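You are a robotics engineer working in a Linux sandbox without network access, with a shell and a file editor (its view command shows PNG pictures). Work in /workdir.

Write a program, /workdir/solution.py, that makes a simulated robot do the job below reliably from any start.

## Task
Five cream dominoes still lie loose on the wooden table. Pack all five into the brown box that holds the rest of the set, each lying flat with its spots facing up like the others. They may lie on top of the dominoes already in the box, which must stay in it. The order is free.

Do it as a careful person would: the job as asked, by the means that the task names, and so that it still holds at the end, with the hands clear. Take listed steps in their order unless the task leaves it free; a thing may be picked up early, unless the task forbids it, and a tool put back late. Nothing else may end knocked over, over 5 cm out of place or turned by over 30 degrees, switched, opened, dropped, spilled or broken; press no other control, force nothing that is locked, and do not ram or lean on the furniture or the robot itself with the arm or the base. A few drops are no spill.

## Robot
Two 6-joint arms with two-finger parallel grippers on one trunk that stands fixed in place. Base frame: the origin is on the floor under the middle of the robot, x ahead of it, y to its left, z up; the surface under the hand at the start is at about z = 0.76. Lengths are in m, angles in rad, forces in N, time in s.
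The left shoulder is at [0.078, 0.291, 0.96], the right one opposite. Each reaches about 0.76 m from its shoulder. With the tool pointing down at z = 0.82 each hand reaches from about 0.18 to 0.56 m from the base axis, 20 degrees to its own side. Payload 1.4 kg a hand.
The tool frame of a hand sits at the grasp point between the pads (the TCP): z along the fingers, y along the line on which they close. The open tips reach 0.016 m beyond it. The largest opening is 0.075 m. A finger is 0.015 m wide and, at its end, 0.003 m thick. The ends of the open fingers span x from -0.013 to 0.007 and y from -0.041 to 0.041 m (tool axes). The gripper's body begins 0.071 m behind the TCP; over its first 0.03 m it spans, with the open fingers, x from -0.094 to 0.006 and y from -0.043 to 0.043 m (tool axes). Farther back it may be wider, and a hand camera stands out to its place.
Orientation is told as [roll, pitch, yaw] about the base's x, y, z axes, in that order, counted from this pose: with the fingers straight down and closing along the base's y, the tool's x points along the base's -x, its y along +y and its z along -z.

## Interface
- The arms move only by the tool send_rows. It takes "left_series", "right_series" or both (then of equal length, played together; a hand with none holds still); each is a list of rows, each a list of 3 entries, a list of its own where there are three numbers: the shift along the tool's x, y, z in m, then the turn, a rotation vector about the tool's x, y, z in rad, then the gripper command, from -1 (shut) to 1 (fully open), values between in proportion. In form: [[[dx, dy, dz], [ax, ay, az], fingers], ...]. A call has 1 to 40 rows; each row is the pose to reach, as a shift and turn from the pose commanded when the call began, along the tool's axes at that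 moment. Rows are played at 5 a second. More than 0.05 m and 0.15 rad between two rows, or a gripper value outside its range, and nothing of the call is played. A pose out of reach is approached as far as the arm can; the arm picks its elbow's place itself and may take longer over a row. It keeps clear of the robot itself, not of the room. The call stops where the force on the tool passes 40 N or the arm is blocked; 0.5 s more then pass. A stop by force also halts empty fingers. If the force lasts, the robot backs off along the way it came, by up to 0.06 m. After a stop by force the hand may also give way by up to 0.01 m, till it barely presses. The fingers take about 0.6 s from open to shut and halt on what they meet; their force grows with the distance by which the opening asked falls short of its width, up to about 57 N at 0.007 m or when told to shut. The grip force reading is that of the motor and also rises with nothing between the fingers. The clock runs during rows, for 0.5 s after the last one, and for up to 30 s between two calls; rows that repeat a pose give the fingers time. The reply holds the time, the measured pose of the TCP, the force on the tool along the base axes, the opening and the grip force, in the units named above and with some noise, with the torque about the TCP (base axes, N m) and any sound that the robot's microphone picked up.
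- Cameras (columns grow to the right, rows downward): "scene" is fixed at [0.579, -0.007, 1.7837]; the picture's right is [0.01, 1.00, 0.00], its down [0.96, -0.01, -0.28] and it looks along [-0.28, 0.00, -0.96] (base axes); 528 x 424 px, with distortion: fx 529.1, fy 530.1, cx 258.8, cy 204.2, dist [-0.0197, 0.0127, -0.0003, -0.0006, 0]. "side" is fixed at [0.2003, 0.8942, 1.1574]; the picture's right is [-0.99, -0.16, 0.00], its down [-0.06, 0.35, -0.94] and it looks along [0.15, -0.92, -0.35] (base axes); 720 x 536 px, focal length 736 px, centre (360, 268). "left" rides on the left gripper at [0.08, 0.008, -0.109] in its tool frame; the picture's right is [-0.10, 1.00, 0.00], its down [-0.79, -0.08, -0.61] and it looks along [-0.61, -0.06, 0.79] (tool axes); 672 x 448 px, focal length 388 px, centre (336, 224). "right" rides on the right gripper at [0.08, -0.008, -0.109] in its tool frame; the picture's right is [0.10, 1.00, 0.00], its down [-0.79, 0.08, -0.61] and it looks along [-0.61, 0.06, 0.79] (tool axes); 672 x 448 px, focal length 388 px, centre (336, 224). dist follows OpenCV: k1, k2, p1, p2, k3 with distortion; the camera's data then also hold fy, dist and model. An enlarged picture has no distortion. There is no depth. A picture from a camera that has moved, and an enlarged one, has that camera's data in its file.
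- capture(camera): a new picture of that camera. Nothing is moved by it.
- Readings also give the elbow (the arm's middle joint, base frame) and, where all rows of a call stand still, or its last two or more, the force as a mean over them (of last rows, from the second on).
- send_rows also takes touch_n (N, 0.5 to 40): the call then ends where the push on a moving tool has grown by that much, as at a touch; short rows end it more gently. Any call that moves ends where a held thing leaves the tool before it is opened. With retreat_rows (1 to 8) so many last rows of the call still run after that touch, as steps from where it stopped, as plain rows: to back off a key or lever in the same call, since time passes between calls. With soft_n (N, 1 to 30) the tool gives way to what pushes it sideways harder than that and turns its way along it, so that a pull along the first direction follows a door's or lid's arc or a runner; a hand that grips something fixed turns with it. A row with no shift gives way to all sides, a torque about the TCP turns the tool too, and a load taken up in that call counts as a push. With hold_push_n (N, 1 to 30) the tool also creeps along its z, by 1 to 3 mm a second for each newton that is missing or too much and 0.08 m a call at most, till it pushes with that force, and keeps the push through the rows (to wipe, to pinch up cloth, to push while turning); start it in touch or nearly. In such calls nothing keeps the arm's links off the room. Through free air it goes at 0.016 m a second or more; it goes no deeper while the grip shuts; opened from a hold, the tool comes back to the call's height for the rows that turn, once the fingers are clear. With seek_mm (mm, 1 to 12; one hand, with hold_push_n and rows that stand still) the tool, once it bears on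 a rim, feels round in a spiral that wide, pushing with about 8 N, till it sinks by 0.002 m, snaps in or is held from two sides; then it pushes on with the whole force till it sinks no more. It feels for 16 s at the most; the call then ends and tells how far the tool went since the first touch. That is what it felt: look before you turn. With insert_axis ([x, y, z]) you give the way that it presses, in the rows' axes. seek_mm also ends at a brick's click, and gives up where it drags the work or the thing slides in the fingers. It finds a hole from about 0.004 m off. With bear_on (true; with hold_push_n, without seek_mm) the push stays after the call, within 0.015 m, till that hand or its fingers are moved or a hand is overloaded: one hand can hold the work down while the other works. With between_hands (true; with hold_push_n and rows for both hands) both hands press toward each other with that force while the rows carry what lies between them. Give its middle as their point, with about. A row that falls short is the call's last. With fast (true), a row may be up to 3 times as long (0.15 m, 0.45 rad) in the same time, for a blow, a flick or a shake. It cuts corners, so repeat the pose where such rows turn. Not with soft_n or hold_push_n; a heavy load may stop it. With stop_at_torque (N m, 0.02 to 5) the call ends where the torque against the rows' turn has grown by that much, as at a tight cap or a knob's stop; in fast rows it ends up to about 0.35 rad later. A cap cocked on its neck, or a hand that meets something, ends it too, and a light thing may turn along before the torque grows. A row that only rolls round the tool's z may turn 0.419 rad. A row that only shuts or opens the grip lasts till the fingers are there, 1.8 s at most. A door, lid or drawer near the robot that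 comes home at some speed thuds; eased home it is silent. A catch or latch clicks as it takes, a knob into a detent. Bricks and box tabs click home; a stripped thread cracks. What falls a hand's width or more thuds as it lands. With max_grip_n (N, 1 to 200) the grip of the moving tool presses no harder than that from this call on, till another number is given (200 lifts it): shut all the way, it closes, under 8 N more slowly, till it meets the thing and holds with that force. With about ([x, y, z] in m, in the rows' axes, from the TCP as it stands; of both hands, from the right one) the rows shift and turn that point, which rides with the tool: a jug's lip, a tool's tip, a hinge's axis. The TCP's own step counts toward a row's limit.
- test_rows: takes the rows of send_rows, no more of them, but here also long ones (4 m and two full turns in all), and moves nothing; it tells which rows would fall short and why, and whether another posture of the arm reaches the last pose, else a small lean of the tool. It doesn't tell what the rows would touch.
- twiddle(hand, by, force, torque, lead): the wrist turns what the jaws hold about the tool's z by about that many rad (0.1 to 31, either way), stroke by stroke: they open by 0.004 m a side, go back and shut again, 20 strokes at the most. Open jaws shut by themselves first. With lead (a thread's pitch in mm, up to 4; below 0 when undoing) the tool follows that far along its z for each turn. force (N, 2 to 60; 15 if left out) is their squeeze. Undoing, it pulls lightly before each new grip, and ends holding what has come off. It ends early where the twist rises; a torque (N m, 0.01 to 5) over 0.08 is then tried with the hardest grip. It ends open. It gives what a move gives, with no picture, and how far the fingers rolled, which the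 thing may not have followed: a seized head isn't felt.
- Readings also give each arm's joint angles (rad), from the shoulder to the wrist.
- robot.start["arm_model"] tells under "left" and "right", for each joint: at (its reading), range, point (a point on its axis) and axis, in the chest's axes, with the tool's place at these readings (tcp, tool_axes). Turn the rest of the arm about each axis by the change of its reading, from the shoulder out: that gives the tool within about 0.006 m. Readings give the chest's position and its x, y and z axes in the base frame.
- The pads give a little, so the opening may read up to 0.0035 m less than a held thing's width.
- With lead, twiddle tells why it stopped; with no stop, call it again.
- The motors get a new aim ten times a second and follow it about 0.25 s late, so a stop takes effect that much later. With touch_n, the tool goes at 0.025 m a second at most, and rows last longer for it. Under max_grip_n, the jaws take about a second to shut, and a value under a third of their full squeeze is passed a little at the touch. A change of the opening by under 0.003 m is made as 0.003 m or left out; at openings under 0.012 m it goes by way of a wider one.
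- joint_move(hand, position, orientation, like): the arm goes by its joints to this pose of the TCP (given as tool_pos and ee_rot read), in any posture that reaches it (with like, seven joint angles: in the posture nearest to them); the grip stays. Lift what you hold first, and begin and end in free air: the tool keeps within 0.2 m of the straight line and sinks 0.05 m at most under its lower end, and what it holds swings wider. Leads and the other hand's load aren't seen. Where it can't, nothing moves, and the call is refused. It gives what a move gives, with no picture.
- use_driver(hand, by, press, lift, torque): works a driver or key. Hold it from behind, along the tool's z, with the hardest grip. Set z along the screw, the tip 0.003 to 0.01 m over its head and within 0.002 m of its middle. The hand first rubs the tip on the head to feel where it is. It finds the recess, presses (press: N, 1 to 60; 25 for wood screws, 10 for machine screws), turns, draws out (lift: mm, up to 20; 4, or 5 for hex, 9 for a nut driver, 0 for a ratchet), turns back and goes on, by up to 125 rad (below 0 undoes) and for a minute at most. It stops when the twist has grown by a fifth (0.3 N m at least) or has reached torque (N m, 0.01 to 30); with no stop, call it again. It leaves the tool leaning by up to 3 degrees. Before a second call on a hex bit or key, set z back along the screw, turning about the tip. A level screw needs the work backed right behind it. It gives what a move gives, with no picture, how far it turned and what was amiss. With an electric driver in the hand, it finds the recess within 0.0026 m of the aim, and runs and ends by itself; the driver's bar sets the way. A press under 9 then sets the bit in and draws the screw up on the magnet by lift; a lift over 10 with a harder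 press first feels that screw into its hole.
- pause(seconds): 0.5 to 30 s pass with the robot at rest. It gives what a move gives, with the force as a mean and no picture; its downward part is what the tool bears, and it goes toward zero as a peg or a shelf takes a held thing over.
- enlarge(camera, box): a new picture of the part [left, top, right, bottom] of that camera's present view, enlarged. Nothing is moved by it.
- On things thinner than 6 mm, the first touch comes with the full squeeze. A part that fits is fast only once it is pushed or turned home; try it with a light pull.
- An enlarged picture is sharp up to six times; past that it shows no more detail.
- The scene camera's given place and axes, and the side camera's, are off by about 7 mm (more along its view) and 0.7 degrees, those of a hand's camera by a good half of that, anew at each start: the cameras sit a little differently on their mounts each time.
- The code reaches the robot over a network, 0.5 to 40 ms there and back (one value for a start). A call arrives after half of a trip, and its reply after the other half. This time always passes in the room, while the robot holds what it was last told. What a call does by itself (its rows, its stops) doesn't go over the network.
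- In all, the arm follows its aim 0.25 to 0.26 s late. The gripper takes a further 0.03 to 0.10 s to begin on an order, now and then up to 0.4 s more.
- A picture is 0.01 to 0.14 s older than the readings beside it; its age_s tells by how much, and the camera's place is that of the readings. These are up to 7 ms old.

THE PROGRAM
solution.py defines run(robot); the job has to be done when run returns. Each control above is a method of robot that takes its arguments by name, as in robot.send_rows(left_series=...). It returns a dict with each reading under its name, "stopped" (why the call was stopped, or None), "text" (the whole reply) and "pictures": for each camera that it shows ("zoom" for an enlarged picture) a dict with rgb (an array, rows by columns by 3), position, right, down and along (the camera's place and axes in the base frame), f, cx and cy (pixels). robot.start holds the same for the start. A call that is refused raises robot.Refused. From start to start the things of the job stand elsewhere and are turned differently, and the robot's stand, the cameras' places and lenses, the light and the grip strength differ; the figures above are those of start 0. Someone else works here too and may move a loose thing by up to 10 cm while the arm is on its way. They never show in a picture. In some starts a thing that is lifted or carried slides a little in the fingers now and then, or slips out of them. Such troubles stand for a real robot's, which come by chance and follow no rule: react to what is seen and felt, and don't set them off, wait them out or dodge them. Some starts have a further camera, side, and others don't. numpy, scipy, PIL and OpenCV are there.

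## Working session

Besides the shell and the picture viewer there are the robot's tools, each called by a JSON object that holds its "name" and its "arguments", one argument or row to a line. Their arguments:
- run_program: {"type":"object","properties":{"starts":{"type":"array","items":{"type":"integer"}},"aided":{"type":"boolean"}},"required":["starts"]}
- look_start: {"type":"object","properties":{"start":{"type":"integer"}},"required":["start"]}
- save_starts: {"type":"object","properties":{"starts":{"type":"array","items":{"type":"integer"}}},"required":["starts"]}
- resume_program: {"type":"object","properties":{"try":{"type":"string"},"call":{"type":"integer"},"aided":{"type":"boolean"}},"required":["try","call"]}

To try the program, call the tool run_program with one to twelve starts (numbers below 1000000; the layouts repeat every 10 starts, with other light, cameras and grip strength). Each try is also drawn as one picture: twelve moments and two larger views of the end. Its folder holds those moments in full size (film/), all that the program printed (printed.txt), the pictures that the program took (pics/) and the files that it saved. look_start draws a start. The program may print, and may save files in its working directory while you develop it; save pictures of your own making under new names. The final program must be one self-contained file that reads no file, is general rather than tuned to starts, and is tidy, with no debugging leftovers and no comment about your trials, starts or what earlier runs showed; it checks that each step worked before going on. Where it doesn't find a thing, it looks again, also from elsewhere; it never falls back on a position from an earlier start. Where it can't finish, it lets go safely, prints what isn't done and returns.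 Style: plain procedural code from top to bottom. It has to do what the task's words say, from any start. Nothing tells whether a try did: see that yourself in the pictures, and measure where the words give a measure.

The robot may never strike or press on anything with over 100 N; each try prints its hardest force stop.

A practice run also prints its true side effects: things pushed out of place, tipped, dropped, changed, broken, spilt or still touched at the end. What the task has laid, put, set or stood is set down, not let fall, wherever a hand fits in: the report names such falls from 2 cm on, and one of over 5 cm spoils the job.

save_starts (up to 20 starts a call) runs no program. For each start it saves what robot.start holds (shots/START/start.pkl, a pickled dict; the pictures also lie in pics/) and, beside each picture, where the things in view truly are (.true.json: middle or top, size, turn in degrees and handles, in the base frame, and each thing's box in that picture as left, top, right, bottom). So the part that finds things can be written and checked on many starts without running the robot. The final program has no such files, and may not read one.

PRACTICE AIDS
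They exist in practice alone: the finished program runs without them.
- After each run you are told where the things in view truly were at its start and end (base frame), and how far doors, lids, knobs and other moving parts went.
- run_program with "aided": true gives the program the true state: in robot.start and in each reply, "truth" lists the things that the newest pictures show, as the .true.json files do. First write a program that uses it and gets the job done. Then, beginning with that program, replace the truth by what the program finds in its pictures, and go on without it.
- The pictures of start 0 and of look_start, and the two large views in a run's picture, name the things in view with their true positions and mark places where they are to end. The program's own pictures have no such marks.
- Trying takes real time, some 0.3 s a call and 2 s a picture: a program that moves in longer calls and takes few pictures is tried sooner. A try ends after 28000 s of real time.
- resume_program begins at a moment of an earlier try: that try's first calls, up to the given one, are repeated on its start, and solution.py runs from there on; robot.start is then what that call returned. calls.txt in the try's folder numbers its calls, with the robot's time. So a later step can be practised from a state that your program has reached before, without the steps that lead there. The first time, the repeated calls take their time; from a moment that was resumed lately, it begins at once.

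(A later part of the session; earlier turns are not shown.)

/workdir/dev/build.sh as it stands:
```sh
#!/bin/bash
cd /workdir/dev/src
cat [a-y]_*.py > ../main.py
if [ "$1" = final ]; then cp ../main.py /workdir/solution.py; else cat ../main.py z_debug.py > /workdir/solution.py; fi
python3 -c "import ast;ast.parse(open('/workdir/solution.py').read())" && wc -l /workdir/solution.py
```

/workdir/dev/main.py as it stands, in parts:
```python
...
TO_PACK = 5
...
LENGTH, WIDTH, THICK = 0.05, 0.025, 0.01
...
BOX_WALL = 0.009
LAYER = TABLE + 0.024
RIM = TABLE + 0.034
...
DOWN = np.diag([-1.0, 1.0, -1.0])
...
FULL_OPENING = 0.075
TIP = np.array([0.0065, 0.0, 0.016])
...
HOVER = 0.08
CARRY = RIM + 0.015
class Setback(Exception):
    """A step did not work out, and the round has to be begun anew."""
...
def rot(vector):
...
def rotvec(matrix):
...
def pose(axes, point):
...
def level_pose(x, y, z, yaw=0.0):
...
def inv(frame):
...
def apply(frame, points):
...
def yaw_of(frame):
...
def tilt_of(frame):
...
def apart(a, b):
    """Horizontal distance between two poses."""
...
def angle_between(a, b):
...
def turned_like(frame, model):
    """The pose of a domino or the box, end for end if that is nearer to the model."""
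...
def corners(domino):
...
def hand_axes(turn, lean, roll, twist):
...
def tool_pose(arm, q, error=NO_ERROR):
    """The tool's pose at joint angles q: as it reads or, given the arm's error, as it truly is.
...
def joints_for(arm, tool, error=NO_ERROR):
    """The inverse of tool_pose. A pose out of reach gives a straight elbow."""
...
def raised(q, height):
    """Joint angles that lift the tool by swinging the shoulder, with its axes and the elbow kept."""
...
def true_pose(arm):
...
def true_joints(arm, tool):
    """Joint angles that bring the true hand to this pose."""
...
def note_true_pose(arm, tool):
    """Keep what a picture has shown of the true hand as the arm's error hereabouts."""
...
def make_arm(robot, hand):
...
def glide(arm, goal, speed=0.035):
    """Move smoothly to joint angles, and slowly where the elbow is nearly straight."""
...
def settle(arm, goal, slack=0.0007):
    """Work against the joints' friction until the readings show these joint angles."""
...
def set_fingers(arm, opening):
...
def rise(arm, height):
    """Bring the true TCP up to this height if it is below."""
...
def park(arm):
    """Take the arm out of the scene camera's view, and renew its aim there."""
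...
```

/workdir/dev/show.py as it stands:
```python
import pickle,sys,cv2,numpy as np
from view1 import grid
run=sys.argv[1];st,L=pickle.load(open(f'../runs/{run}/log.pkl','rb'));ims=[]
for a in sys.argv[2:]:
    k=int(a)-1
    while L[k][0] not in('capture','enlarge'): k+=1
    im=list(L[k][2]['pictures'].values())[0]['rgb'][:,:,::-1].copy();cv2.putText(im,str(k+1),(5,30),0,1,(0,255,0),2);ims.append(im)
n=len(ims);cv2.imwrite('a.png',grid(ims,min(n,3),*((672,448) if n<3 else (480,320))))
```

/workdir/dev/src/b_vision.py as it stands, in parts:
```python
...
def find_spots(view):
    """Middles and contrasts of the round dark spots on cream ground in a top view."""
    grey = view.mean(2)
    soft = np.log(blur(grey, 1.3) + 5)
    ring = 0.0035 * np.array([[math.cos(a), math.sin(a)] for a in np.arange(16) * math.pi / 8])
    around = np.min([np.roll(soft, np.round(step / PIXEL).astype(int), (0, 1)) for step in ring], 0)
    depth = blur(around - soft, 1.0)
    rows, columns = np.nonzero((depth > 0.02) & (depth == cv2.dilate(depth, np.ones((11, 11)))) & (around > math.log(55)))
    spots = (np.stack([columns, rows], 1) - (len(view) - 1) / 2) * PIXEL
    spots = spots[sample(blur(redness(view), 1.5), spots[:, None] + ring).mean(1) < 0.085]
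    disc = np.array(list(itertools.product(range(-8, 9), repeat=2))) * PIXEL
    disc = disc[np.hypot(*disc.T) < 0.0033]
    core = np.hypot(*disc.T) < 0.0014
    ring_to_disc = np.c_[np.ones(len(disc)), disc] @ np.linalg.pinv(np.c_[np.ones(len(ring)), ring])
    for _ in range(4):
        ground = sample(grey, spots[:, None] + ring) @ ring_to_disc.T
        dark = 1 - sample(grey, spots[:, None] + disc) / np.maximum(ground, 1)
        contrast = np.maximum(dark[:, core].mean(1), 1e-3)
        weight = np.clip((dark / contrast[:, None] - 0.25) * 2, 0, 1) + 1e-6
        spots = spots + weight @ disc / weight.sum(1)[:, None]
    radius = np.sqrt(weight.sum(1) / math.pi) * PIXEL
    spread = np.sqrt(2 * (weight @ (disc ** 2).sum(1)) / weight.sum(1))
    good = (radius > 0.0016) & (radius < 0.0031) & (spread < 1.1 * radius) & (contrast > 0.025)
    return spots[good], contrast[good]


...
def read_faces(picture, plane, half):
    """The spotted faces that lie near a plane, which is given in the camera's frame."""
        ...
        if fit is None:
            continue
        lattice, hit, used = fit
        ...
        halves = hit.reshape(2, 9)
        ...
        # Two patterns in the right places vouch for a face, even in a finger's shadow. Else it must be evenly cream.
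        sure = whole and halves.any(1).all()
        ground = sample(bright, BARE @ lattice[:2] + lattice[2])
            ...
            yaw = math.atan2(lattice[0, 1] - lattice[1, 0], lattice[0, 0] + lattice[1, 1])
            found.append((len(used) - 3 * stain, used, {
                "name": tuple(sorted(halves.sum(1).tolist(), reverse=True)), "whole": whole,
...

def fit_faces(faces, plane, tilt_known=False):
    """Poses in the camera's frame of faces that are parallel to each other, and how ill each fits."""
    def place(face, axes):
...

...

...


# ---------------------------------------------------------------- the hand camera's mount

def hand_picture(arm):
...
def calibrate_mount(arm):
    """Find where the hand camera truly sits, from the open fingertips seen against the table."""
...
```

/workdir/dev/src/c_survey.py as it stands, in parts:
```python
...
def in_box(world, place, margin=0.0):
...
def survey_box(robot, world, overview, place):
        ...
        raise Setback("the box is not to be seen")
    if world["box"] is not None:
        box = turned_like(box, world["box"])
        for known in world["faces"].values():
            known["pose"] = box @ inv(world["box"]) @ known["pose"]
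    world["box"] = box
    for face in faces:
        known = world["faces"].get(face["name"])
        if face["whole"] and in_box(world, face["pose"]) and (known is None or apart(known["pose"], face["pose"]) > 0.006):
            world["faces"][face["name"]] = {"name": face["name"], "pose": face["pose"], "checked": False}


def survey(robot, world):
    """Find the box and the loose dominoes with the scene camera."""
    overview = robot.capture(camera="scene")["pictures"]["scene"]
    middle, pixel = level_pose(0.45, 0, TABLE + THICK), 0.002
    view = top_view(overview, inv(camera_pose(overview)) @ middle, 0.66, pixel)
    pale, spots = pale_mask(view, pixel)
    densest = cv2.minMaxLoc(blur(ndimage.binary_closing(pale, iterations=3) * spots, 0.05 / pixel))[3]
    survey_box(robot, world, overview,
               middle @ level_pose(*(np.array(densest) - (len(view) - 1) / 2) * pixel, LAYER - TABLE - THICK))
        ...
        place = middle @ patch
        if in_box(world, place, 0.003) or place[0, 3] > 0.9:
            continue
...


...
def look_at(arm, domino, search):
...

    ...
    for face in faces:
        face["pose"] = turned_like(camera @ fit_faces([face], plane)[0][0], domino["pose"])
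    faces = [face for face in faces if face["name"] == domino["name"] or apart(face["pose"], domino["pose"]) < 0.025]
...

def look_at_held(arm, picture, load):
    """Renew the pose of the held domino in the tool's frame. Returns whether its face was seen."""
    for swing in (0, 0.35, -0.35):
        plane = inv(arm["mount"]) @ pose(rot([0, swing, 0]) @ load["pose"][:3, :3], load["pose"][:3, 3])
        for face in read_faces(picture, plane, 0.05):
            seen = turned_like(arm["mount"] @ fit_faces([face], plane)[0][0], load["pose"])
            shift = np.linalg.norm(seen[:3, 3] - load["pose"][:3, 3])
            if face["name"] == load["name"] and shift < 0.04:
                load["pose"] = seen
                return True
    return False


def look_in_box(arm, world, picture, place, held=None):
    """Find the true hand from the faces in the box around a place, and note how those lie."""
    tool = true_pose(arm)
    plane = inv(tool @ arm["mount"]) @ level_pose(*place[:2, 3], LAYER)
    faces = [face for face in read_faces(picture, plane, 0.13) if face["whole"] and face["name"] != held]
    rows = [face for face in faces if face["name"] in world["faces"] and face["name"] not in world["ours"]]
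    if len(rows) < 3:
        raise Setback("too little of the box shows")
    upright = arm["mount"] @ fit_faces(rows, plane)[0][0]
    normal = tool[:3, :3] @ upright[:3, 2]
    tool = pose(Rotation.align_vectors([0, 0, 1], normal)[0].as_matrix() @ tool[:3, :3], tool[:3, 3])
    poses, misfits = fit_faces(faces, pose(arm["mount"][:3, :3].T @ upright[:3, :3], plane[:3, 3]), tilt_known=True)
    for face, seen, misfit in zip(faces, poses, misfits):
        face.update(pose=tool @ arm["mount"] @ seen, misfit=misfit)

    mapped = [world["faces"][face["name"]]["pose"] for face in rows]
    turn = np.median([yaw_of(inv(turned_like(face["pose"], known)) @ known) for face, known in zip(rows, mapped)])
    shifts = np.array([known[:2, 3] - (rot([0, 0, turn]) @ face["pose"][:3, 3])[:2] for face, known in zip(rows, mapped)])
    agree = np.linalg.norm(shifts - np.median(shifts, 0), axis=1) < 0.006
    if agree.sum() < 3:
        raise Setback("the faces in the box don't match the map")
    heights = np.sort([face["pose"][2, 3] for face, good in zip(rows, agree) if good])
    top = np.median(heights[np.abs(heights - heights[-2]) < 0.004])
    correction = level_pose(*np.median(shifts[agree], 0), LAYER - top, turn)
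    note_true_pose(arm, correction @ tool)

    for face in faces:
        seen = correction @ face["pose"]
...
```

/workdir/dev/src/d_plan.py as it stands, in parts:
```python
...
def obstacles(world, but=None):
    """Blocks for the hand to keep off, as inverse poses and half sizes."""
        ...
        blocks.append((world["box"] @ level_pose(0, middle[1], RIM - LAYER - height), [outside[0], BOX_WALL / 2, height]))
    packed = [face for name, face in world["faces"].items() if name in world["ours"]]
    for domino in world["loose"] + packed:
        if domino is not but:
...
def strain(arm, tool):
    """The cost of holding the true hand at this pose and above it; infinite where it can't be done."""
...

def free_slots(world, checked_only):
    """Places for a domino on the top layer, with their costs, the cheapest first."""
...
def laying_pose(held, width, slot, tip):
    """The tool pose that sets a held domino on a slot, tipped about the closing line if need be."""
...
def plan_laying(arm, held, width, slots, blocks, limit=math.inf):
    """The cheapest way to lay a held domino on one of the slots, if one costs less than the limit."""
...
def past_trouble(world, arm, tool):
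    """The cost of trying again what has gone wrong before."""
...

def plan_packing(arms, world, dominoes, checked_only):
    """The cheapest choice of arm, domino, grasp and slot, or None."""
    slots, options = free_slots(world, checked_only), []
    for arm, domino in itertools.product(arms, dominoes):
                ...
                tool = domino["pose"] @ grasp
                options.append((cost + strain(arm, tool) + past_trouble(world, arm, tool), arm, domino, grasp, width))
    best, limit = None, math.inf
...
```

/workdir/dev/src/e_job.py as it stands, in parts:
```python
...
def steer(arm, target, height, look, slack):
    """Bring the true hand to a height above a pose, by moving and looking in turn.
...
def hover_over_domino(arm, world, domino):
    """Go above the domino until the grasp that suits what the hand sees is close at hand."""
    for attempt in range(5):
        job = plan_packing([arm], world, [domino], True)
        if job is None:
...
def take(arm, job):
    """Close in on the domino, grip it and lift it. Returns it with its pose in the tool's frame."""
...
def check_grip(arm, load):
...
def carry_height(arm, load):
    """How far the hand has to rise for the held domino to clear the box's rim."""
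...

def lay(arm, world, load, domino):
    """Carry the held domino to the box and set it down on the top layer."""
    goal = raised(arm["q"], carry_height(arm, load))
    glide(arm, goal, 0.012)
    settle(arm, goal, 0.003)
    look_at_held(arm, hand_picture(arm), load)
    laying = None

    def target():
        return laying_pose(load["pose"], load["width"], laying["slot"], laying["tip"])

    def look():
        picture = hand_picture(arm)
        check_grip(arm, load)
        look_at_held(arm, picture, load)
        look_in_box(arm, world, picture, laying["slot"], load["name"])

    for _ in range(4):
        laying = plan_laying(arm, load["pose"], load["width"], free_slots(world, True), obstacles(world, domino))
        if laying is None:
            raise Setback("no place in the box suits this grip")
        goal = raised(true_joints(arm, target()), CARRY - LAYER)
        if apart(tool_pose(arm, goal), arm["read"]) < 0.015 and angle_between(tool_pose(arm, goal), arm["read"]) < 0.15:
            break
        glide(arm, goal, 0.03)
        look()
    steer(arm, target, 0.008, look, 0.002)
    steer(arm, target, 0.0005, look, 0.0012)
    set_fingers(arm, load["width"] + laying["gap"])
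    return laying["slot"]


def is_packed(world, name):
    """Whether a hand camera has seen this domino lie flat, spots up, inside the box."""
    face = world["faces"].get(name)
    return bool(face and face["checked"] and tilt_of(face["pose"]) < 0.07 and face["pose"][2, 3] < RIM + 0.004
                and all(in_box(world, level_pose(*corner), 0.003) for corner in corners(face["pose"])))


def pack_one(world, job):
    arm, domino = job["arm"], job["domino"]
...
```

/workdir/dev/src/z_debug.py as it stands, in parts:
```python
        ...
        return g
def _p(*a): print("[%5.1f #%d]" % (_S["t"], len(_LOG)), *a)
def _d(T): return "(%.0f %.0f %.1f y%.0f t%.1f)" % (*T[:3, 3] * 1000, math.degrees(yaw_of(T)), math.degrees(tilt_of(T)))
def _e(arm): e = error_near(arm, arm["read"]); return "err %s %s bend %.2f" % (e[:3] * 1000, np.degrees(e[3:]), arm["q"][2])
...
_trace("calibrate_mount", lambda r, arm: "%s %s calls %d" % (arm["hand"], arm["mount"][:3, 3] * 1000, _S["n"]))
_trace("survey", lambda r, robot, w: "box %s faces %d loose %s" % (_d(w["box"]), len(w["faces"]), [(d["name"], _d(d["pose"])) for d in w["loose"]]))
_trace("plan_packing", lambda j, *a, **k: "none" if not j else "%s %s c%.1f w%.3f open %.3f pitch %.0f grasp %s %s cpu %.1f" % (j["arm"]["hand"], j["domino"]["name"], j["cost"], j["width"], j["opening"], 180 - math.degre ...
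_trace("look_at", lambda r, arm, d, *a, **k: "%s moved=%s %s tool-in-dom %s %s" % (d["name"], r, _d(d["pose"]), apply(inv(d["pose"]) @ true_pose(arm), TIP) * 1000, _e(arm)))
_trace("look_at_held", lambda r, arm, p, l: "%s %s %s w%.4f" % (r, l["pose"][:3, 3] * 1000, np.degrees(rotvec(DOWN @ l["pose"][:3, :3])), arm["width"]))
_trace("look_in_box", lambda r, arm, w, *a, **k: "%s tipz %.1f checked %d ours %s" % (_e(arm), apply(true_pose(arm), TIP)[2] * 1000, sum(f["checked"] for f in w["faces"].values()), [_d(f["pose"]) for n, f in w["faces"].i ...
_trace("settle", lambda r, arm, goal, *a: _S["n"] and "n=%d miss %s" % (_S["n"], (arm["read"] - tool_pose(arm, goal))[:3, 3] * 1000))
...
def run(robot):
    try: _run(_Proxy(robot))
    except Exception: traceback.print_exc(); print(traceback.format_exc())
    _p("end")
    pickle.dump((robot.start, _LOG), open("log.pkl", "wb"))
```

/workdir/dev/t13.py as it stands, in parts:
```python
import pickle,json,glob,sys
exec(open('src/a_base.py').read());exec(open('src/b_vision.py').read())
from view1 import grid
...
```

View /workdir/dev/a.png

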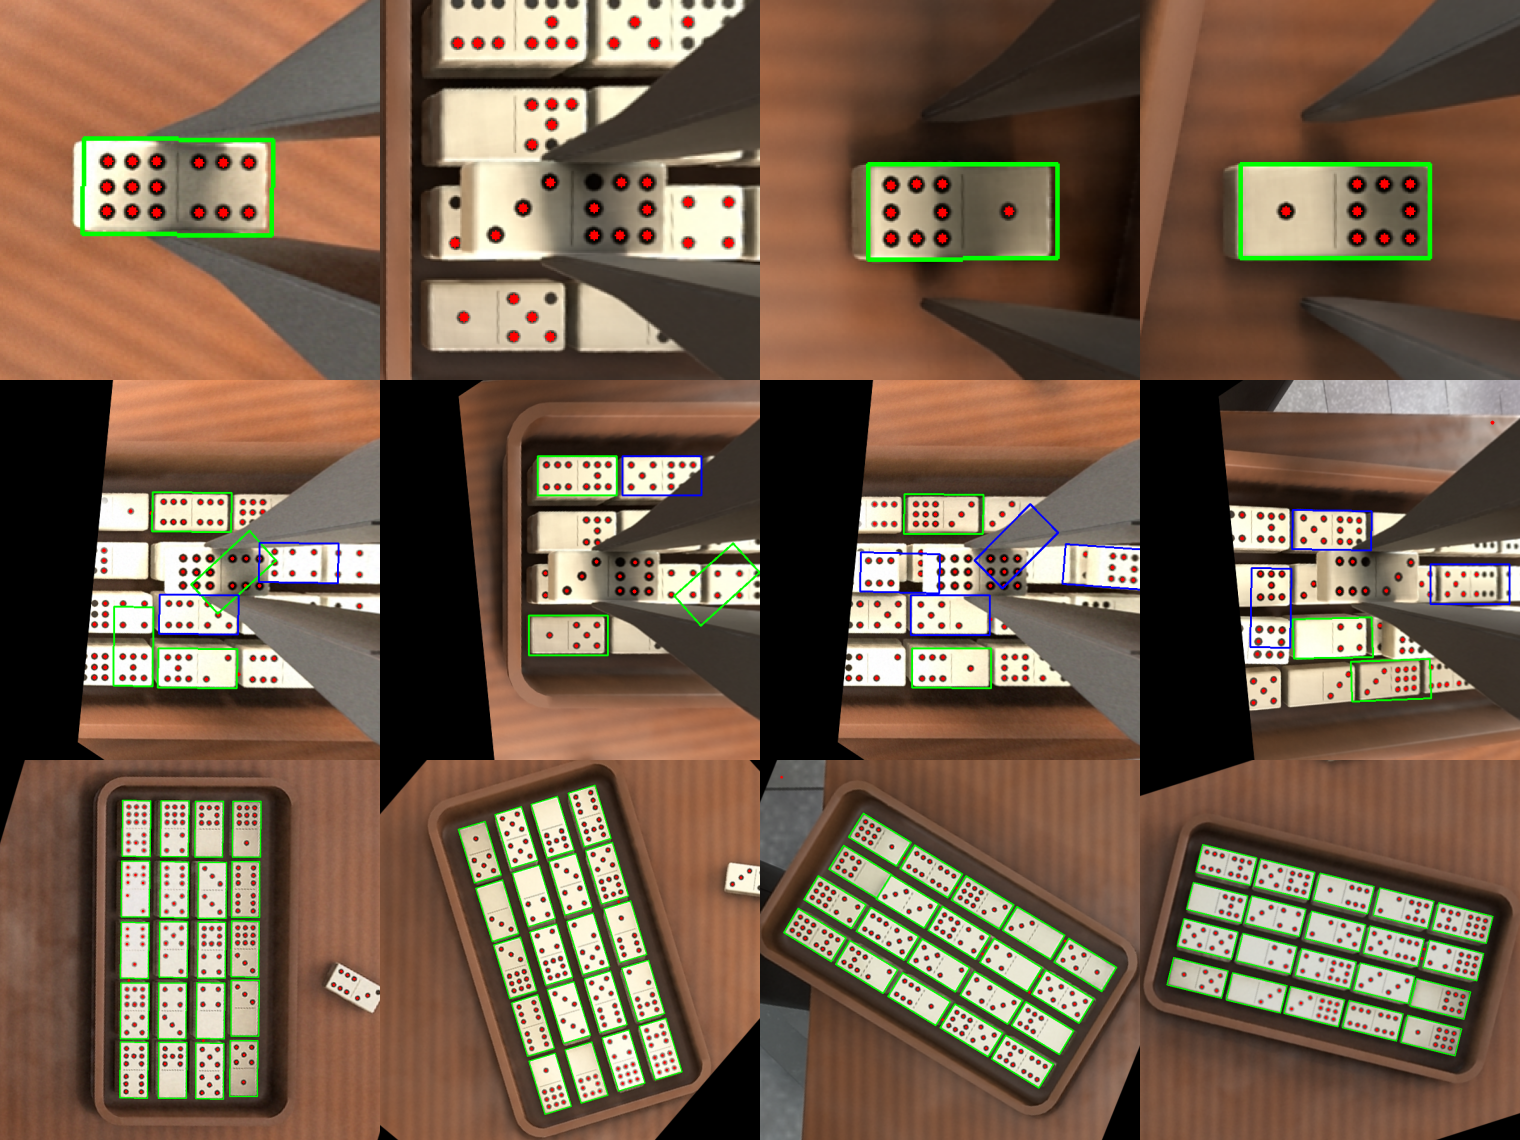

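```bash
cd /workdir/dev/src; python3 - <<'E'
s=open('b_vision.py').read()
s=s.replace("around > math.log(55)","around > math.log(30)")
s=s.replace("sure = whole and halves.any(1).all()","sure = halves.any(1).all() and (whole or len(used) >= 7)")
s=s.replace("found.append((len(used) - 3 * stain, used, {","found.append((len(used) - 3 * stain - (not whole), used, {")
a=s.index("def fit_faces");b=s.index("# ---------------------------------------------------------------- the hand camera's mount")
s=s[:a]+'''def lay_out(face, axes):
    """Where a face must be if it lies square to these axes, and how far its spots are from their sites."""
    rays, sites = face["rays"] @ axes, face["sites"]
    seen = (rays[:, 0] + 1j * rays[:, 1]) / -rays[:, 2]
    scale = np.vdot(sites - sites.mean(), seen) / np.vdot(sites - sites.mean(), sites)
    middle = (seen - scale * sites).mean()
    where = pose(axes @ rot([0, 0, np.angle(scale)]), axes @ [middle.real, middle.imag, -1] / abs(scale))
    return where, (seen - scale * sites - middle) / abs(scale)


def fit_axes(faces, plane):
    """The axes, near those of the plane, to which these faces lie square."""
    def misfit(tilt):
        rest = np.concatenate([lay_out(face, plane[:3, :3] @ rot([*tilt, 0]))[1] for face in faces]) / 0.0001
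        return np.r_[rest.real, rest.imag, tilt / 0.06]

    return plane[:3, :3] @ rot([*least_squares(misfit, np.zeros(2), loss="cauchy").x, 0])


def fit_face(face, plane):
    """The pose of one face in the camera's frame."""
    return lay_out(face, fit_axes([face], plane))[0]


'''+s[b:]
open('b_vision.py','w').write(s)

s=open('c_survey.py').read()
a=s.index('''    if world["box"] is not None:''');b=s.index("def survey(robot")
s=s[:a]+'''    if world["box"] is not None:
        box = turned_like(box, world["box"])
        for known in [*world["cells"].values(), *world["ours"].values()]:
            known["pose"] = box @ inv(world["box"]) @ known["pose"]
    world["box"] = box
    for face in faces:
        if not face["whole"] or not in_box(world, face["pose"], BOX_WALL):
            continue
        name = face["name"]
        if name in world["ours"]:
            if apart(world["ours"][name]["pose"], face["pose"]) > 0.006:
                world["ours"][name] = {"name": name, "pose": face["pose"], "checked": False}
        elif name in world["cells"] and apart(world["cells"][name]["pose"], face["pose"]) < 0.015:
            world["cells"][name]["pose"] = level_pose(*face["pose"][:2, 3], world["cells"][name]["pose"][2, 3], yaw_of(face["pose"]))
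        elif all(apart(cell["pose"], face["pose"]) > 0.02 or not cell["checked"] for cell in world["cells"].values()):
            world["cells"].setdefault(name, {"name": name, "pose": face["pose"], "checked": False})


'''+s[b:]
s=s.replace("if in_box(world, place, 0.003) or place[0, 3] > 0.9:","if in_box(world, place, 0.003) or not 0.17 < place[0, 3] < 0.9:")
s=s.replace("camera @ fit_faces([face], plane)[0][0]","camera @ fit_face(face, plane)")
a=s.index("def look_at_held")
s=s[:a]+'''def look_at_held(arm, picture, load):
    """Renew the pose of the held domino in the tool's frame. Returns whether its face was seen."""
    for swing in (0, 0.35, -0.35):
        plane = inv(arm["mount"]) @ pose(rot([0, swing, 0]) @ load["pose"][:3, :3], load["pose"][:3, 3])
        for face in read_faces(picture, plane, 0.05):
            seen = turned_like(arm["mount"] @ fit_face(face, plane), load["pose"])
            shift = np.linalg.norm(seen[:3, 3] - load["pose"][:3, 3])
            between_pads = abs(seen[1, 3]) < 0.005 and np.abs(seen[1, :2]).max() > 0.99
            named = face["whole"] and face["name"] == load["name"]
            if between_pads and len(face["sites"]) >= 6 and shift < (0.04 if named else 0.008):
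                load["pose"] = seen
                return True
    return False


def pair_with_map(world, faces, camera):
    """Faces in a hand picture with their entries in the map: by name or, if part hidden, by place."""
    marks = [*world["cells"].values(), *(world["ours"][name] for name in world["ours"] if is_packed(world, name))]
    pairs = []
    for face, mark in itertools.product(faces, marks):
        seen = camera @ face["pose"]
        named = face["whole"] and face["name"] == mark["name"]
        placed = mark["checked"] and len(face["sites"]) >= 6 and apart(seen, mark["pose"]) < 0.01
        covered = any(other is not mark and apart(other["pose"], mark["pose"]) < 0.02
                      and other["pose"][2, 3] > mark["pose"][2, 3] for other in marks)
        if (named or placed and not covered) and abs(math.sin(yaw_of(seen) - yaw_of(mark["pose"]))) < (0.4 if named else 0.08):
            pairs.append((face, mark))
    return pairs


def on_a_layer(seen):
    """The pose of a face that lies level, at the height of its layer; None if it is between layers."""
    height = LAYER + THICK * round((seen[2, 3] - LAYER) / THICK)
    return level_pose(*seen[:2, 3], height, yaw_of(seen)) if abs(seen[2, 3] - height) < 0.003 else None


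def look_in_box(arm, world, picture, place, held=None):
    """Find the true hand from the faces in the box around a place, and note how those lie.

    Returns whether enough of them showed.
    """
    tool = true_pose(arm)
    plane = inv(tool @ arm["mount"]) @ level_pose(*place[:2, 3], LAYER)
    faces = [face for face in read_faces(picture, plane, 0.16) if face["name"] != held]
    pairs = pair_with_map(world, faces, tool @ arm["mount"])
    if not pairs:
        return False
    axes = fit_axes([face for face, _ in pairs], plane)
    upright = Rotation.align_vectors([0, 0, 1], (tool @ arm["mount"])[:3, :3] @ axes[:, 2])[0].as_matrix()
    tool = pose(upright @ tool[:3, :3], tool[:3, 3])
    seen = np.array([turned_like(tool @ arm["mount"] @ lay_out(face, axes)[0], mark["pose"]) for face, mark in pairs])
    mapped = np.array([mark["pose"] for _, mark in pairs])
    turn = np.median([yaw_of(inv(a) @ b) for a, b in zip(seen, mapped)])
    shifts = mapped[:, :3, 3] - seen[:, :3, 3] @ rot([0, 0, turn]).T
    agree = np.linalg.norm((shifts - np.median(shifts, 0))[:, :2], axis=1) < 0.005
    known = agree & [mark["checked"] for _, mark in pairs]
    if known.any() and sum(len(face["sites"]) for (face, _), good in zip(pairs, agree) if good) >= 10:
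        lift = np.median(shifts[known, 2])
    elif agree.sum() >= 7:
        heights = np.sort(seen[agree, 2, 3])
        lift = LAYER - np.median(heights[np.abs(heights - heights[-2]) < 0.004])
    else:
        return False
    correction = level_pose(*np.median(shifts[agree, :2], 0), lift, turn)
    note_true_pose(arm, correction @ tool)

    for (face, mark), where, good in zip(pairs, correction @ seen, agree):
        if good and not mark["checked"] and on_a_layer(where) is not None:
            mark["pose"][2, 3], mark["checked"] = on_a_layer(where)[2, 3], True
    camera = correction @ tool @ arm["mount"]
    for face in faces:
        if face["whole"] and face["name"] in world["ours"]:
            alone, level = camera @ fit_face(face, plane), on_a_layer(camera @ lay_out(face, axes)[0])
            if in_box(world, alone, BOX_WALL):
                flat = level is not None and tilt_of(alone) < 0.06
                world["ours"][face["name"]] = {"name": face["name"], "pose": level if flat else alone, "checked": True}
    return True


def is_packed(world, name):
    """Whether a hand camera has seen this domino lie flat, spots up, inside the box."""
    domino = world["ours"][name]
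    return (domino["checked"] and tilt_of(domino["pose"]) < 0.06 and domino["pose"][2, 3] < RIM + 0.004
            and all(in_box(world, level_pose(*corner), 0.003) for corner in corners(domino["pose"])))
'''
open('c_survey.py','w').write(s)

s=open('d_plan.py').read()
s=s.replace('''    packed = [face for name, face in world["faces"].items() if name in world["ours"]]
    for domino in world["loose"] + packed:''','''    for domino in [*world["loose"], *world["ours"].values()]:''')
a=s.index("def free_slots");b=s.index("    roomy = ")
s=s[:a]+'''def free_slots(world):
    """Places for a domino on the top layer, with their costs, the cheapest first."""
    cells = [cell["pose"] for cell in world["cells"].values() if cell["checked"] and abs(cell["pose"][2, 3] - LAYER) < 0.004]
    taken = [domino["pose"] for domino in world["ours"].values() if domino["pose"][2, 3] > LAYER + 0.002]
'''+s[b:]
s=s.replace("def plan_packing(arms, world, dominoes, checked_only):","def plan_packing(arms, world, dominoes):").replace("free_slots(world, checked_only), []","free_slots(world), []")
s=s.replace('''options.append((cost + strain(arm, tool) + past_trouble(world, arm, tool), arm, domino, grasp, width))''','''cost += strain(arm, tool) + past_trouble(world, arm, tool) + (0 if domino["name"] else 3)
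                options.append((cost, arm, domino, grasp, width))''')
open('d_plan.py','w').write(s)

s=open('e_job.py').read()
s=s.replace("plan_packing([arm], world, [domino], True)","plan_packing([arm], world, [domino])")
a=s.index("def lay(")
s=s[:a]+'''def lay(arm, world, load, domino):
    """Carry the held domino to the box and set it down on the top layer. Returns where."""
    goal = raised(arm["q"], carry_height(arm, load))
    glide(arm, goal, 0.012)
    settle(arm, goal, 0.003)
    look_at_held(arm, hand_picture(arm), load)
    laying = None

    def target():
        return laying_pose(load["pose"], load["width"], laying["slot"], laying["tip"])

    def look():
        picture = hand_picture(arm)
        check_grip(arm, load)
        look_at_held(arm, picture, load)
        look_in_box(arm, world, picture, laying["slot"], load["name"])

    for _ in range(4):
        laying = plan_laying(arm, load["pose"], load["width"], free_slots(world), obstacles(world, domino))
        if laying is None:
            raise Setback("no place in the box suits this grip")
        goal = raised(true_joints(arm, target()), CARRY - LAYER)
        if apart(tool_pose(arm, goal), arm["read"]) < 0.015 and angle_between(tool_pose(arm, goal), arm["read"]) < 0.15:
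            break
        glide(arm, goal, 0.03)
        look()
    steer(arm, target, 0.006, look, 0.002)
    goal = true_joints(arm, target())
    glide(arm, goal, 0.006)
    settle(arm, goal, 0.001)
    check_grip(arm, load)
    set_fingers(arm, load["width"] + laying["gap"])
    return laying["slot"]


def view_box(arm, world, place, enough):
    """Look at a place in the box from one viewpoint after another, until enough says so."""
    offset = place[:2, 3] - arm["base"][:2]
    for short, twist in ((0.07, 0), (0.13, 0.5), (0.03, -0.5), (0.09, -1.0), (0.09, 1.0)):
        heading = math.atan2(offset[1], offset[0]) + twist
        point = offset - short * np.array([math.cos(heading), math.sin(heading)])
        point *= np.clip(np.linalg.norm(point), 0.25, 0.46) / np.linalg.norm(point)
        rise(arm, RIM + HOVER)
        glide(arm, joints_for(arm, pose(hand_axes(heading, 0, 0, 0), [*arm["base"][:2] + point, RIM + 0.1])))
        if look_in_box(arm, world, hand_picture(arm), place) and enough():
            return


def pack_one(world, job):
    arm, domino = job["arm"], job["domino"]
    load = take(arm, hover_over_domino(arm, world, domino))
    name = load["name"]
    world["ours"][name] = {"name": name, "pose": domino["pose"], "checked": False}
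    world["loose"] = [other for other in world["loose"] if other is not domino]
    slot = lay(arm, world, load, world["ours"][name])
    world["ours"][name]["pose"] = slot
    glide(arm, raised(arm["q"], 0.04), 0.01)
    set_fingers(arm, FULL_OPENING)
    look_in_box(arm, world, hand_picture(arm), slot)
    if not world["ours"][name]["checked"]:
        view_box(arm, world, slot, lambda: world["ours"][name]["checked"])
    if not is_packed(world, name):
        raise Setback("the domino does not show flat in the box")


def let_go(arm):
    """Open the fingers a little and rise."""
    if arm["opening"] == 0:
        set_fingers(arm, max(arm["width"], WIDTH) + 0.01)
    rise(arm, RIM + HOVER)


def run(robot):
    arms = [make_arm(robot, hand) for hand in ("left", "right")]
    world = {"box": None, "cells": {}, "loose": [], "ours": {}, "trouble": [], "trying": None}
    for arm in arms:
        calibrate_mount(arm)
        park(arm)
    survey(robot, world)
    for arm, share in zip(arms, (0.5, 0.85)):
        view_box(arm, world, world["box"], lambda: np.mean([cell["checked"] for cell in world["cells"].values()]) >= share)
        park(arm)
    for _ in range(10):
        job = plan_packing(arms, world, world["loose"])
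        if job is None:
            break
        try:
            pack_one(world, job)
        except Setback as setback:
            print("Setback:", setback)
            world["trouble"].append(world["trying"])
            let_go(job["arm"])
        park(job["arm"])
        survey(robot, world)
    packed = sum(is_packed(world, name) for name in world["ours"])
    print("All five dominoes are packed." if packed >= TO_PACK else f"Not done: only {packed} of {TO_PACK} dominoes are seen packed.")
'''
open('e_job.py','w').write(s)

s=open('z_debug.py').read()
s=s.replace('len(w["faces"])','len(w["cells"])')
s=s.replace('''"%s tipz %.1f checked %d ours %s" % (_e(arm), apply(true_pose(arm), TIP)[2] * 1000, sum(f["checked"] for f in w["faces"].values()), [_d(f["pose"]) for n, f in w["faces"].items() if n in w["ours"]][-1:]))''','''"%s %s tipz %.1f checked %d ours %s" % (r, _e(arm), apply(true_pose(arm), TIP)[2] * 1000, sum(f["checked"] for f in w["cells"].values()), [_d(f["pose"]) for f in list(w["ours"].values())[-1:] if f["checked"]]))''')
s=s.replace('np.degrees(rotvec(DOWN @ l["pose"][:3, :3]))','"pitch %.1f roll %.1f" % (math.degrees(math.asin(l["pose"][0, 2])), math.degrees(math.asin(l["pose"][1, 2])))')
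s=s.replace('''def _p(*a): print("[%5.1f #%d]" % (_S["t"], len(_LOG)), *a)''','''_OUT = []; _print = print
def _p(*a): _OUT.append(" ".join(["[%5.1f #%d]" % (_S["t"], len(_LOG)), *map(str, a)]))
def print(*a): _p("!!", *a); _print("%d#%d" % (_S["t"], len(_LOG)), *a)''')
s=s.replace('''    _p("end")''','''    _p("end"); open("trace.txt", "w").write("\\n".join(_OUT) + "\\n")''').replace("traceback.print_exc(); ","")
open('z_debug.py','w').write(s)
E
../build.sh
```

```text
1102 /workdir/solution.py
```

{"name": "run_program", "arguments": {
  "starts": [0,2,5,8]
}}

```text
start 0: the program ran to its end; ended at 297 s after 188 calls; force stops 0; side effects: none; picture: runs/008_start0/film.png
truly, at the start (base frame, m): double nine domino middle [0.292, -0.307, 0.765], turned -77.0 degrees; domino box top [0.369, 0.031, 0.764], turned -80.0 degrees; nine six domino middle [0.521, -0.163, 0.765], turned -122.0 degrees; six three domino middle [0.536, 0.132, 0.765], turned 149.0 degrees; eight three domino middle [0.413, 0.37, 0.765], turned -47.0 degrees; eight one domino middle [0.351, 0.235, 0.765], turned 89.0 degrees; nine seven domino middle [0.337, -0.084, 0.779], turned -80.0 degrees; nine four domino middle [0.371, -0.078, 0.779], turned -80.0 degrees; double seven domino middle [0.337, -0.084, 0.769], turned -80.0 degrees; seven two domino middle [0.328, -0.031, 0.779], turned -80.0 degrees; eight six domino middle [0.37, -0.079, 0.769], turned -80.0 degrees; six five domino middle [0.362, -0.025, 0.779], turned -80.0 degrees; nine eight domino middle [0.328, -0.03, 0.769], turned -80.0 degrees; eight blank domino middle [0.404, -0.072, 0.769], turned -80.0 degrees; nine five domino middle [0.361, -0.025, 0.769], turned -80.0 degrees; double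 three domino middle [0.395, -0.019, 0.779], turned -80.0 degrees
truly, at the end (base frame, m): double nine domino middle [0.352, 0.028, 0.789], turned 100.0 degrees; domino box top [0.369, 0.031, 0.764], turned -80.0 degrees; nine six domino middle [0.371, -0.077, 0.789], turned -80.0 degrees; six three domino middle [0.335, 0.134, 0.789], turned 100.0 degrees; eight three domino middle [0.395, -0.021, 0.789], turned -80.0 degrees; eight one domino middle [0.308, 0.077, 0.789], turned 100.0 degrees
296#188 All five dominoes are packed.

start 2: the program ran to its end; ended at 296 s after 200 calls; force stops 0; side effects: none; picture: runs/008_start2/film.png
truly, at the start (base frame, m): double nine domino middle [0.321, -0.281, 0.765], turned 63.0 degrees; domino box top [0.404, 0.083, 0.764], turned -88.0 degrees; nine six domino middle [0.582, -0.114, 0.765], turned -51.0 degrees; six three domino middle [0.573, 0.089, 0.765], turned -125.0 degrees; eight three domino middle [0.504, 0.277, 0.765], turned -40.0 degrees; eight one domino middle [0.314, 0.431, 0.765], turned -23.0 degrees; seven six domino middle [0.349, 0.189, 0.779], turned -88.0 degrees; nine seven domino middle [0.357, -0.027, 0.779], turned -88.0 degrees; seven blank domino middle [0.384, 0.19, 0.779], turned -88.0 degrees; double seven domino middle [0.357, -0.026, 0.769], turned -88.0 degrees; nine two domino middle [0.349, 0.189, 0.769], turned -88.0 degrees; seven two domino middle [0.355, 0.027, 0.779], turned -88.0 degrees; eight five domino middle [0.351, 0.136, 0.779], turned -88.0 degrees; four two domino middle [0.383, 0.19, 0.769], turned -88.0 degrees; double five domino middle [0.417, 0.192, 0.779], turned -88.0 degrees; four three domino middle [0.385, 0.137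, 0.779], turned -88.0 degrees
truly, at the end (base frame, m): double nine domino middle [0.422, 0.03, 0.789], turned 92.0 degrees; domino box top [0.404, 0.083, 0.764], turned -88.0 degrees; nine six domino middle [0.354, 0.027, 0.789], turned -88.0 degrees; six three domino middle [0.35, 0.135, 0.789], turned -88.0 degrees; eight three domino middle [0.417, 0.136, 0.789], turned -88.0 degrees; eight one domino middle [0.39, -0.026, 0.789], turned -88.0 degrees; seven six domino middle [0.349, 0.189, 0.779], turned -88.0 degrees; nine two domino middle [0.35, 0.189, 0.769], turned -88.0 degrees; seven blank domino middle [0.384, 0.19, 0.779], turned -88.0 degrees; four two domino middle [0.383, 0.19, 0.769], turned -88.0 degrees
286#194 Setback: the domino does not show flat in the box
294#200 Not done: only 4 of 5 dominoes are seen packed.

start 5: the program ran to its end; ended at 330 s after 219 calls; force stops 0; side effects: none; picture: runs/008_start5/film.png
truly, at the start (base frame, m): double nine domino middle [0.28, -0.122, 0.765], turned -124.0 degrees; domino box top [0.41, 0.077, 0.764], turned -89.0 degrees; nine six domino middle [0.555, -0.192, 0.765], turned 91.0 degrees; six three domino middle [0.563, 0.115, 0.765], turned -150.0 degrees; eight three domino middle [0.33, 0.392, 0.765], turned -17.0 degrees; eight one domino middle [0.338, 0.292, 0.765], turned 98.0 degrees; nine seven domino middle [0.36, -0.032, 0.779], turned -89.0 degrees; double seven domino middle [0.36, -0.031, 0.769], turned -89.0 degrees; seven two domino middle [0.359, 0.022, 0.779], turned -89.0 degrees; nine four domino middle [0.395, -0.032, 0.779], turned -89.0 degrees; nine eight domino middle [0.36, 0.023, 0.769], turned -89.0 degrees; eight six domino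 middle [0.394, -0.032, 0.769], turned -89.0 degrees; six five domino middle [0.394, 0.023, 0.779], turned -89.0 degrees; nine five domino middle [0.394, 0.023, 0.769], turned -89.0 degrees; six one domino middle [0.359, 0.077, 0.779], turned -89.0 degrees; six blank domino middle [0.359, 0.076, 0.769], turned -89.0 degrees
truly, at the end (base frame, m): double nine domino middle [0.394, -0.031, 0.789], turned -89.0 degrees; domino box top [0.41, 0.077, 0.764], turned -89.0 degrees; nine six domino middle [0.36, 0.023, 0.789], turned 91.0 degrees; six three domino middle [0.393, 0.133, 0.789], turned 91.0 degrees; eight three domino middle [0.425, 0.187, 0.789], turned -89.0 degrees; eight one domino middle [0.429, 0.076, 0.789], turned 91.0 degrees
65#41 Setback: the domino is not where it was
252#165 Setback: the domino does not show flat in the box
328#219 All five dominoes are packed.

start 8: the program ran to its end; ended at 304 s after 189 calls; force stops 0; side effects: none; picture: runs/008_start8/film.png
truly, at the start (base frame, m): double nine domino middle [0.314, -0.221, 0.765], turned -28.0 degrees; domino box top [0.547, 0.048, 0.764], turned 14.0 degrees; nine six domino middle [0.398, -0.294, 0.765], turned -164.0 degrees; six three domino middle [0.568, -0.142, 0.765], turned 169.0 degrees; eight three domino middle [0.478, 0.363, 0.765], turned 102.0 degrees; eight one domino middle [0.322, 0.254, 0.765], turned 124.0 degrees; five one domino middle [0.43, 0.072, 0.769], turned 14.0 degrees; double five domino middle [0.438, 0.039, 0.779], turned 14.0 degrees; double one domino middle [0.438, 0.039, 0.769], turned 14.0 degrees; seven blank domino middle [0.446, 0.007, 0.779], turned 14.0 degrees; seven six domino middle [0.454, -0.027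, 0.779], turned 14.0 degrees; four two domino middle [0.446, 0.006, 0.769], turned 14.0 degrees; three blank domino middle [0.483, 0.085, 0.769], turned 14.0 degrees; four blank domino middle [0.49, 0.051, 0.779], turned 14.0 degrees; nine two domino middle [0.454, -0.027, 0.769], turned 14.0 degrees; five four domino middle [0.491, 0.052, 0.769], turned 14.0 degrees
truly, at the end (base frame, m): double nine domino middle [0.533, -0.008, 0.789], turned 13.0 degrees; domino box top [0.547, 0.048, 0.764], turned 14.0 degrees; nine six domino middle [0.455, -0.029, 0.789], turned -166.0 degrees; six three domino middle [0.498, 0.019, 0.789], turned -166.0 degrees; eight three domino middle [0.543, 0.065, 0.789], turned 14.0 degrees; eight one domino middle [0.437, 0.039, 0.789], turned -167.0 degrees
196#124 Setback: the domino is not where it was
302#189 Not done: only 4 of 5 dominoes are seen packed.
```

```bash
cd /workdir/runs; tail -22 008_start2/trace.txt | cut -c1-190; echo; grep -n -B8 "not show flat" 008_start5/trace.txt | cut -c1-190; echo; grep -E "survey|!!" 008_start8/trace.txt | cut -c1-230; tail -5 008_start8/trace.txt | cut -c1-190; cd ../dev; python3 show.py 008_start2 184 186 188 190 192 194
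```

```text
[248.4 #168] survey box (402 78 784.0 y-89 t0.0) faces 18 loose [((9, 6), '(576 -120 770.0 y-52 t0.0)')]
[248.4 #168] plan_packing right (9, 6) c4.0 w0.050 open 0.074 pitch 25 grasp (-0 -6 9.2 y-90 t155.0) slot (351 22 794.0 y-89 t0.0) tip 0.00 gap 0.016 c0.7 cpu 0.1
[248.4 #168] plan_packing right (9, 6) c4.0 w0.050 open 0.074 pitch 25 grasp (-0 -6 9.2 y-90 t155.0) slot (351 22 794.0 y-89 t0.0) tip 0.00 gap 0.016 c0.7 cpu 0.0
[256.5 #170] look_at (9, 6) moved=False (576 -120 770.0 y-52 t0.0) tool-in-dom [ -0.7 -27.6  78.1] err [-9.  -4.8  4.5] [-3.5  0.  -0.9] bend 0.67
[256.5 #170] plan_packing right (9, 6) c4.0 w0.050 open 0.074 pitch 25 grasp (-0 -6 9.2 y-90 t155.0) slot (351 22 794.0 y-89 t0.0) tip 0.00 gap 0.016 c0.7 cpu 0.0
[259.5 #172] look_at (9, 6) moved=False (576 -120 770.0 y-52 t0.0) tool-in-dom [-0.7 -8.4 17.7] err [-9.4 -5.7  4.3] [-3.5  0.1 -0.8] bend 0.64
[263.3 #175] settle n=2 miss [ 0.1  0.3 -0.5]
[263.3 #176] look_at (9, 6) moved=False (576 -120 770.0 y-52 t0.0) tool-in-dom [ 0.1 -4.9 -8.6] err [-9.3 -6.   4.1] [-3.5  0.1 -0.9] bend 0.64
[269.3 #179] settle n=1 miss [-1.3 -0.7  2.3]
[269.3 #180] look_at_held True [-0.7  0.2 10.9] pitch -25.1 roll 0.1 w0.0489
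[273.1 #182] look_at_held True [-0.6  0.2 10.9] pitch -25.2 roll -0.1 w0.0489
[273.1 #182] look_in_box True err [-10.    3.2   0.3] [-3.   0.  -0.8] bend 1.39 tipz 815.7 checked 18 ours []
[278.9 #187] settle n=4 miss [0.1 1.  0.7]
[278.9 #188] look_at_held True [-0.6  0.3 10.9] pitch -25.1 roll -0.0 w0.0489
[278.9 #188] look_in_box True err [-10.3   3.3   0.3] [-3.   0.1 -0.7] bend 1.40 tipz 793.0 checked 18 ours []
[281.5 #190] settle n=1 miss [-0.8 -0.7 -0.2]
[286.3 #194] look_in_box True err [-10.9   4.1   0.7] [-3.   0.1 -0.7] bend 1.40 tipz 827.4 checked 18 ours ['(364 10 792.2 y-178 t3.5)']
[286.3 #194] !! Setback: the domino does not show flat in the box
[294.7 #200] survey box (402 78 784.0 y-89 t0.0) faces 18 loose []
[294.7 #200] plan_packing none
[294.7 #200] !! Not done: only 4 of 5 dominoes are seen packed.
[294.7 #200] end

69-[238.8 #154] settle n=1 miss [0.2 0.3 2.3]
70-[238.8 #155] look_at_held True [1.5 0.1 8.3] pitch -5.1 roll -0.1 w0.0240
71-[242.8 #157] look_at_held True [1.5 0.1 8.2] pitch -5.1 roll -0.1 w0.0240
72-[242.8 #157] look_in_box True err [  0.8 -19.9  -0.4] [ 1.3 -1.9 -2.9] bend 1.07 tipz 809.9 checked 18 ours []
73-[245.8 #159] settle n=1 miss [-0.6 -1.4  0.6]
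74-[245.8 #160] look_at_held True [1.5 0.1 8.2] pitch -5.1 roll -0.1 w0.0240
75-[245.8 #160] look_in_box True err [  0.9 -19.9  -0.5] [ 1.3 -2.  -3.1] bend 1.07 tipz 792.4 checked 18 ours []
76-[252.7 #165] look_in_box True err [  2.  -19.1  -1.3] [ 1.2 -2.  -3. ] bend 1.07 tipz 825.1 checked 18 ours ['(394 -17 790.1 y92 t5.5)']
77:[252.7 #165] !! Setback: the domino does not show flat in the box

[ 16.8 #20] survey box (555 37 784.0 y14 t0.0) faces 18 loose [((9, 6), '(406 -312 770.0 y16 t0.0)'), ((9, 9), '(321 -238 770.0 y152 t0.0)'), ((6, 3), '(578 -156 770.0 y169 t0.0)'), ((8, 1), '(328 243 770.0 y-55 t0.0)'), ((8, 3), 
[100.5 #66] survey box (555 37 784.0 y14 t0.0) faces 18 loose [((9, 6), '(406 -312 770.0 y16 t0.0)'), ((9, 9), '(321 -238 770.0 y152 t0.0)'), ((6, 3), '(578 -156 770.0 y169 t0.0)'), ((8, 3), '(484 353 770.0 y102 t0.0)')]
[139.1 #91] survey box (555 36 784.0 y14 t0.0) faces 18 loose [((9, 9), '(321 -238 770.0 y152 t0.0)'), ((6, 3), '(578 -156 770.0 y169 t0.0)'), ((8, 3), '(484 353 770.0 y102 t0.0)')]
[183.6 #121] survey box (555 37 784.0 y14 t0.0) faces 18 loose [((9, 9), '(321 -238 770.0 y152 t0.0)'), ((8, 3), '(484 353 770.0 y102 t0.0)')]
[196.7 #124] !! Setback: the domino is not where it was
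[207.9 #131] survey box (555 37 784.0 y14 t0.0) faces 18 loose [((9, 9), '(321 -238 770.0 y152 t0.0)'), ((8, 3), '(484 353 770.0 y102 t0.0)')]
[257.1 #161] survey box (555 36 784.0 y14 t0.0) faces 18 loose [((9, 9), '(321 -238 770.0 y152 t0.0)')]
[302.1 #189] survey box (555 37 784.0 y14 t0.0) faces 18 loose []
[302.1 #189] !! Not done: only 4 of 5 dominoes are seen packed.
[293.0 #182] look_in_box True err [  7.8 -12.7   0.5] [-1.1  0.7  1.8] bend 0.62 tipz 829.4 checked 18 ours ['(543 -21 794.0 y-166 t0.0)']
[302.1 #189] survey box (555 37 784.0 y14 t0.0) faces 18 loose []
[302.1 #189] plan_packing none
[302.1 #189] !! Not done: only 4 of 5 dominoes are seen packed.
[302.1 #189] end
```

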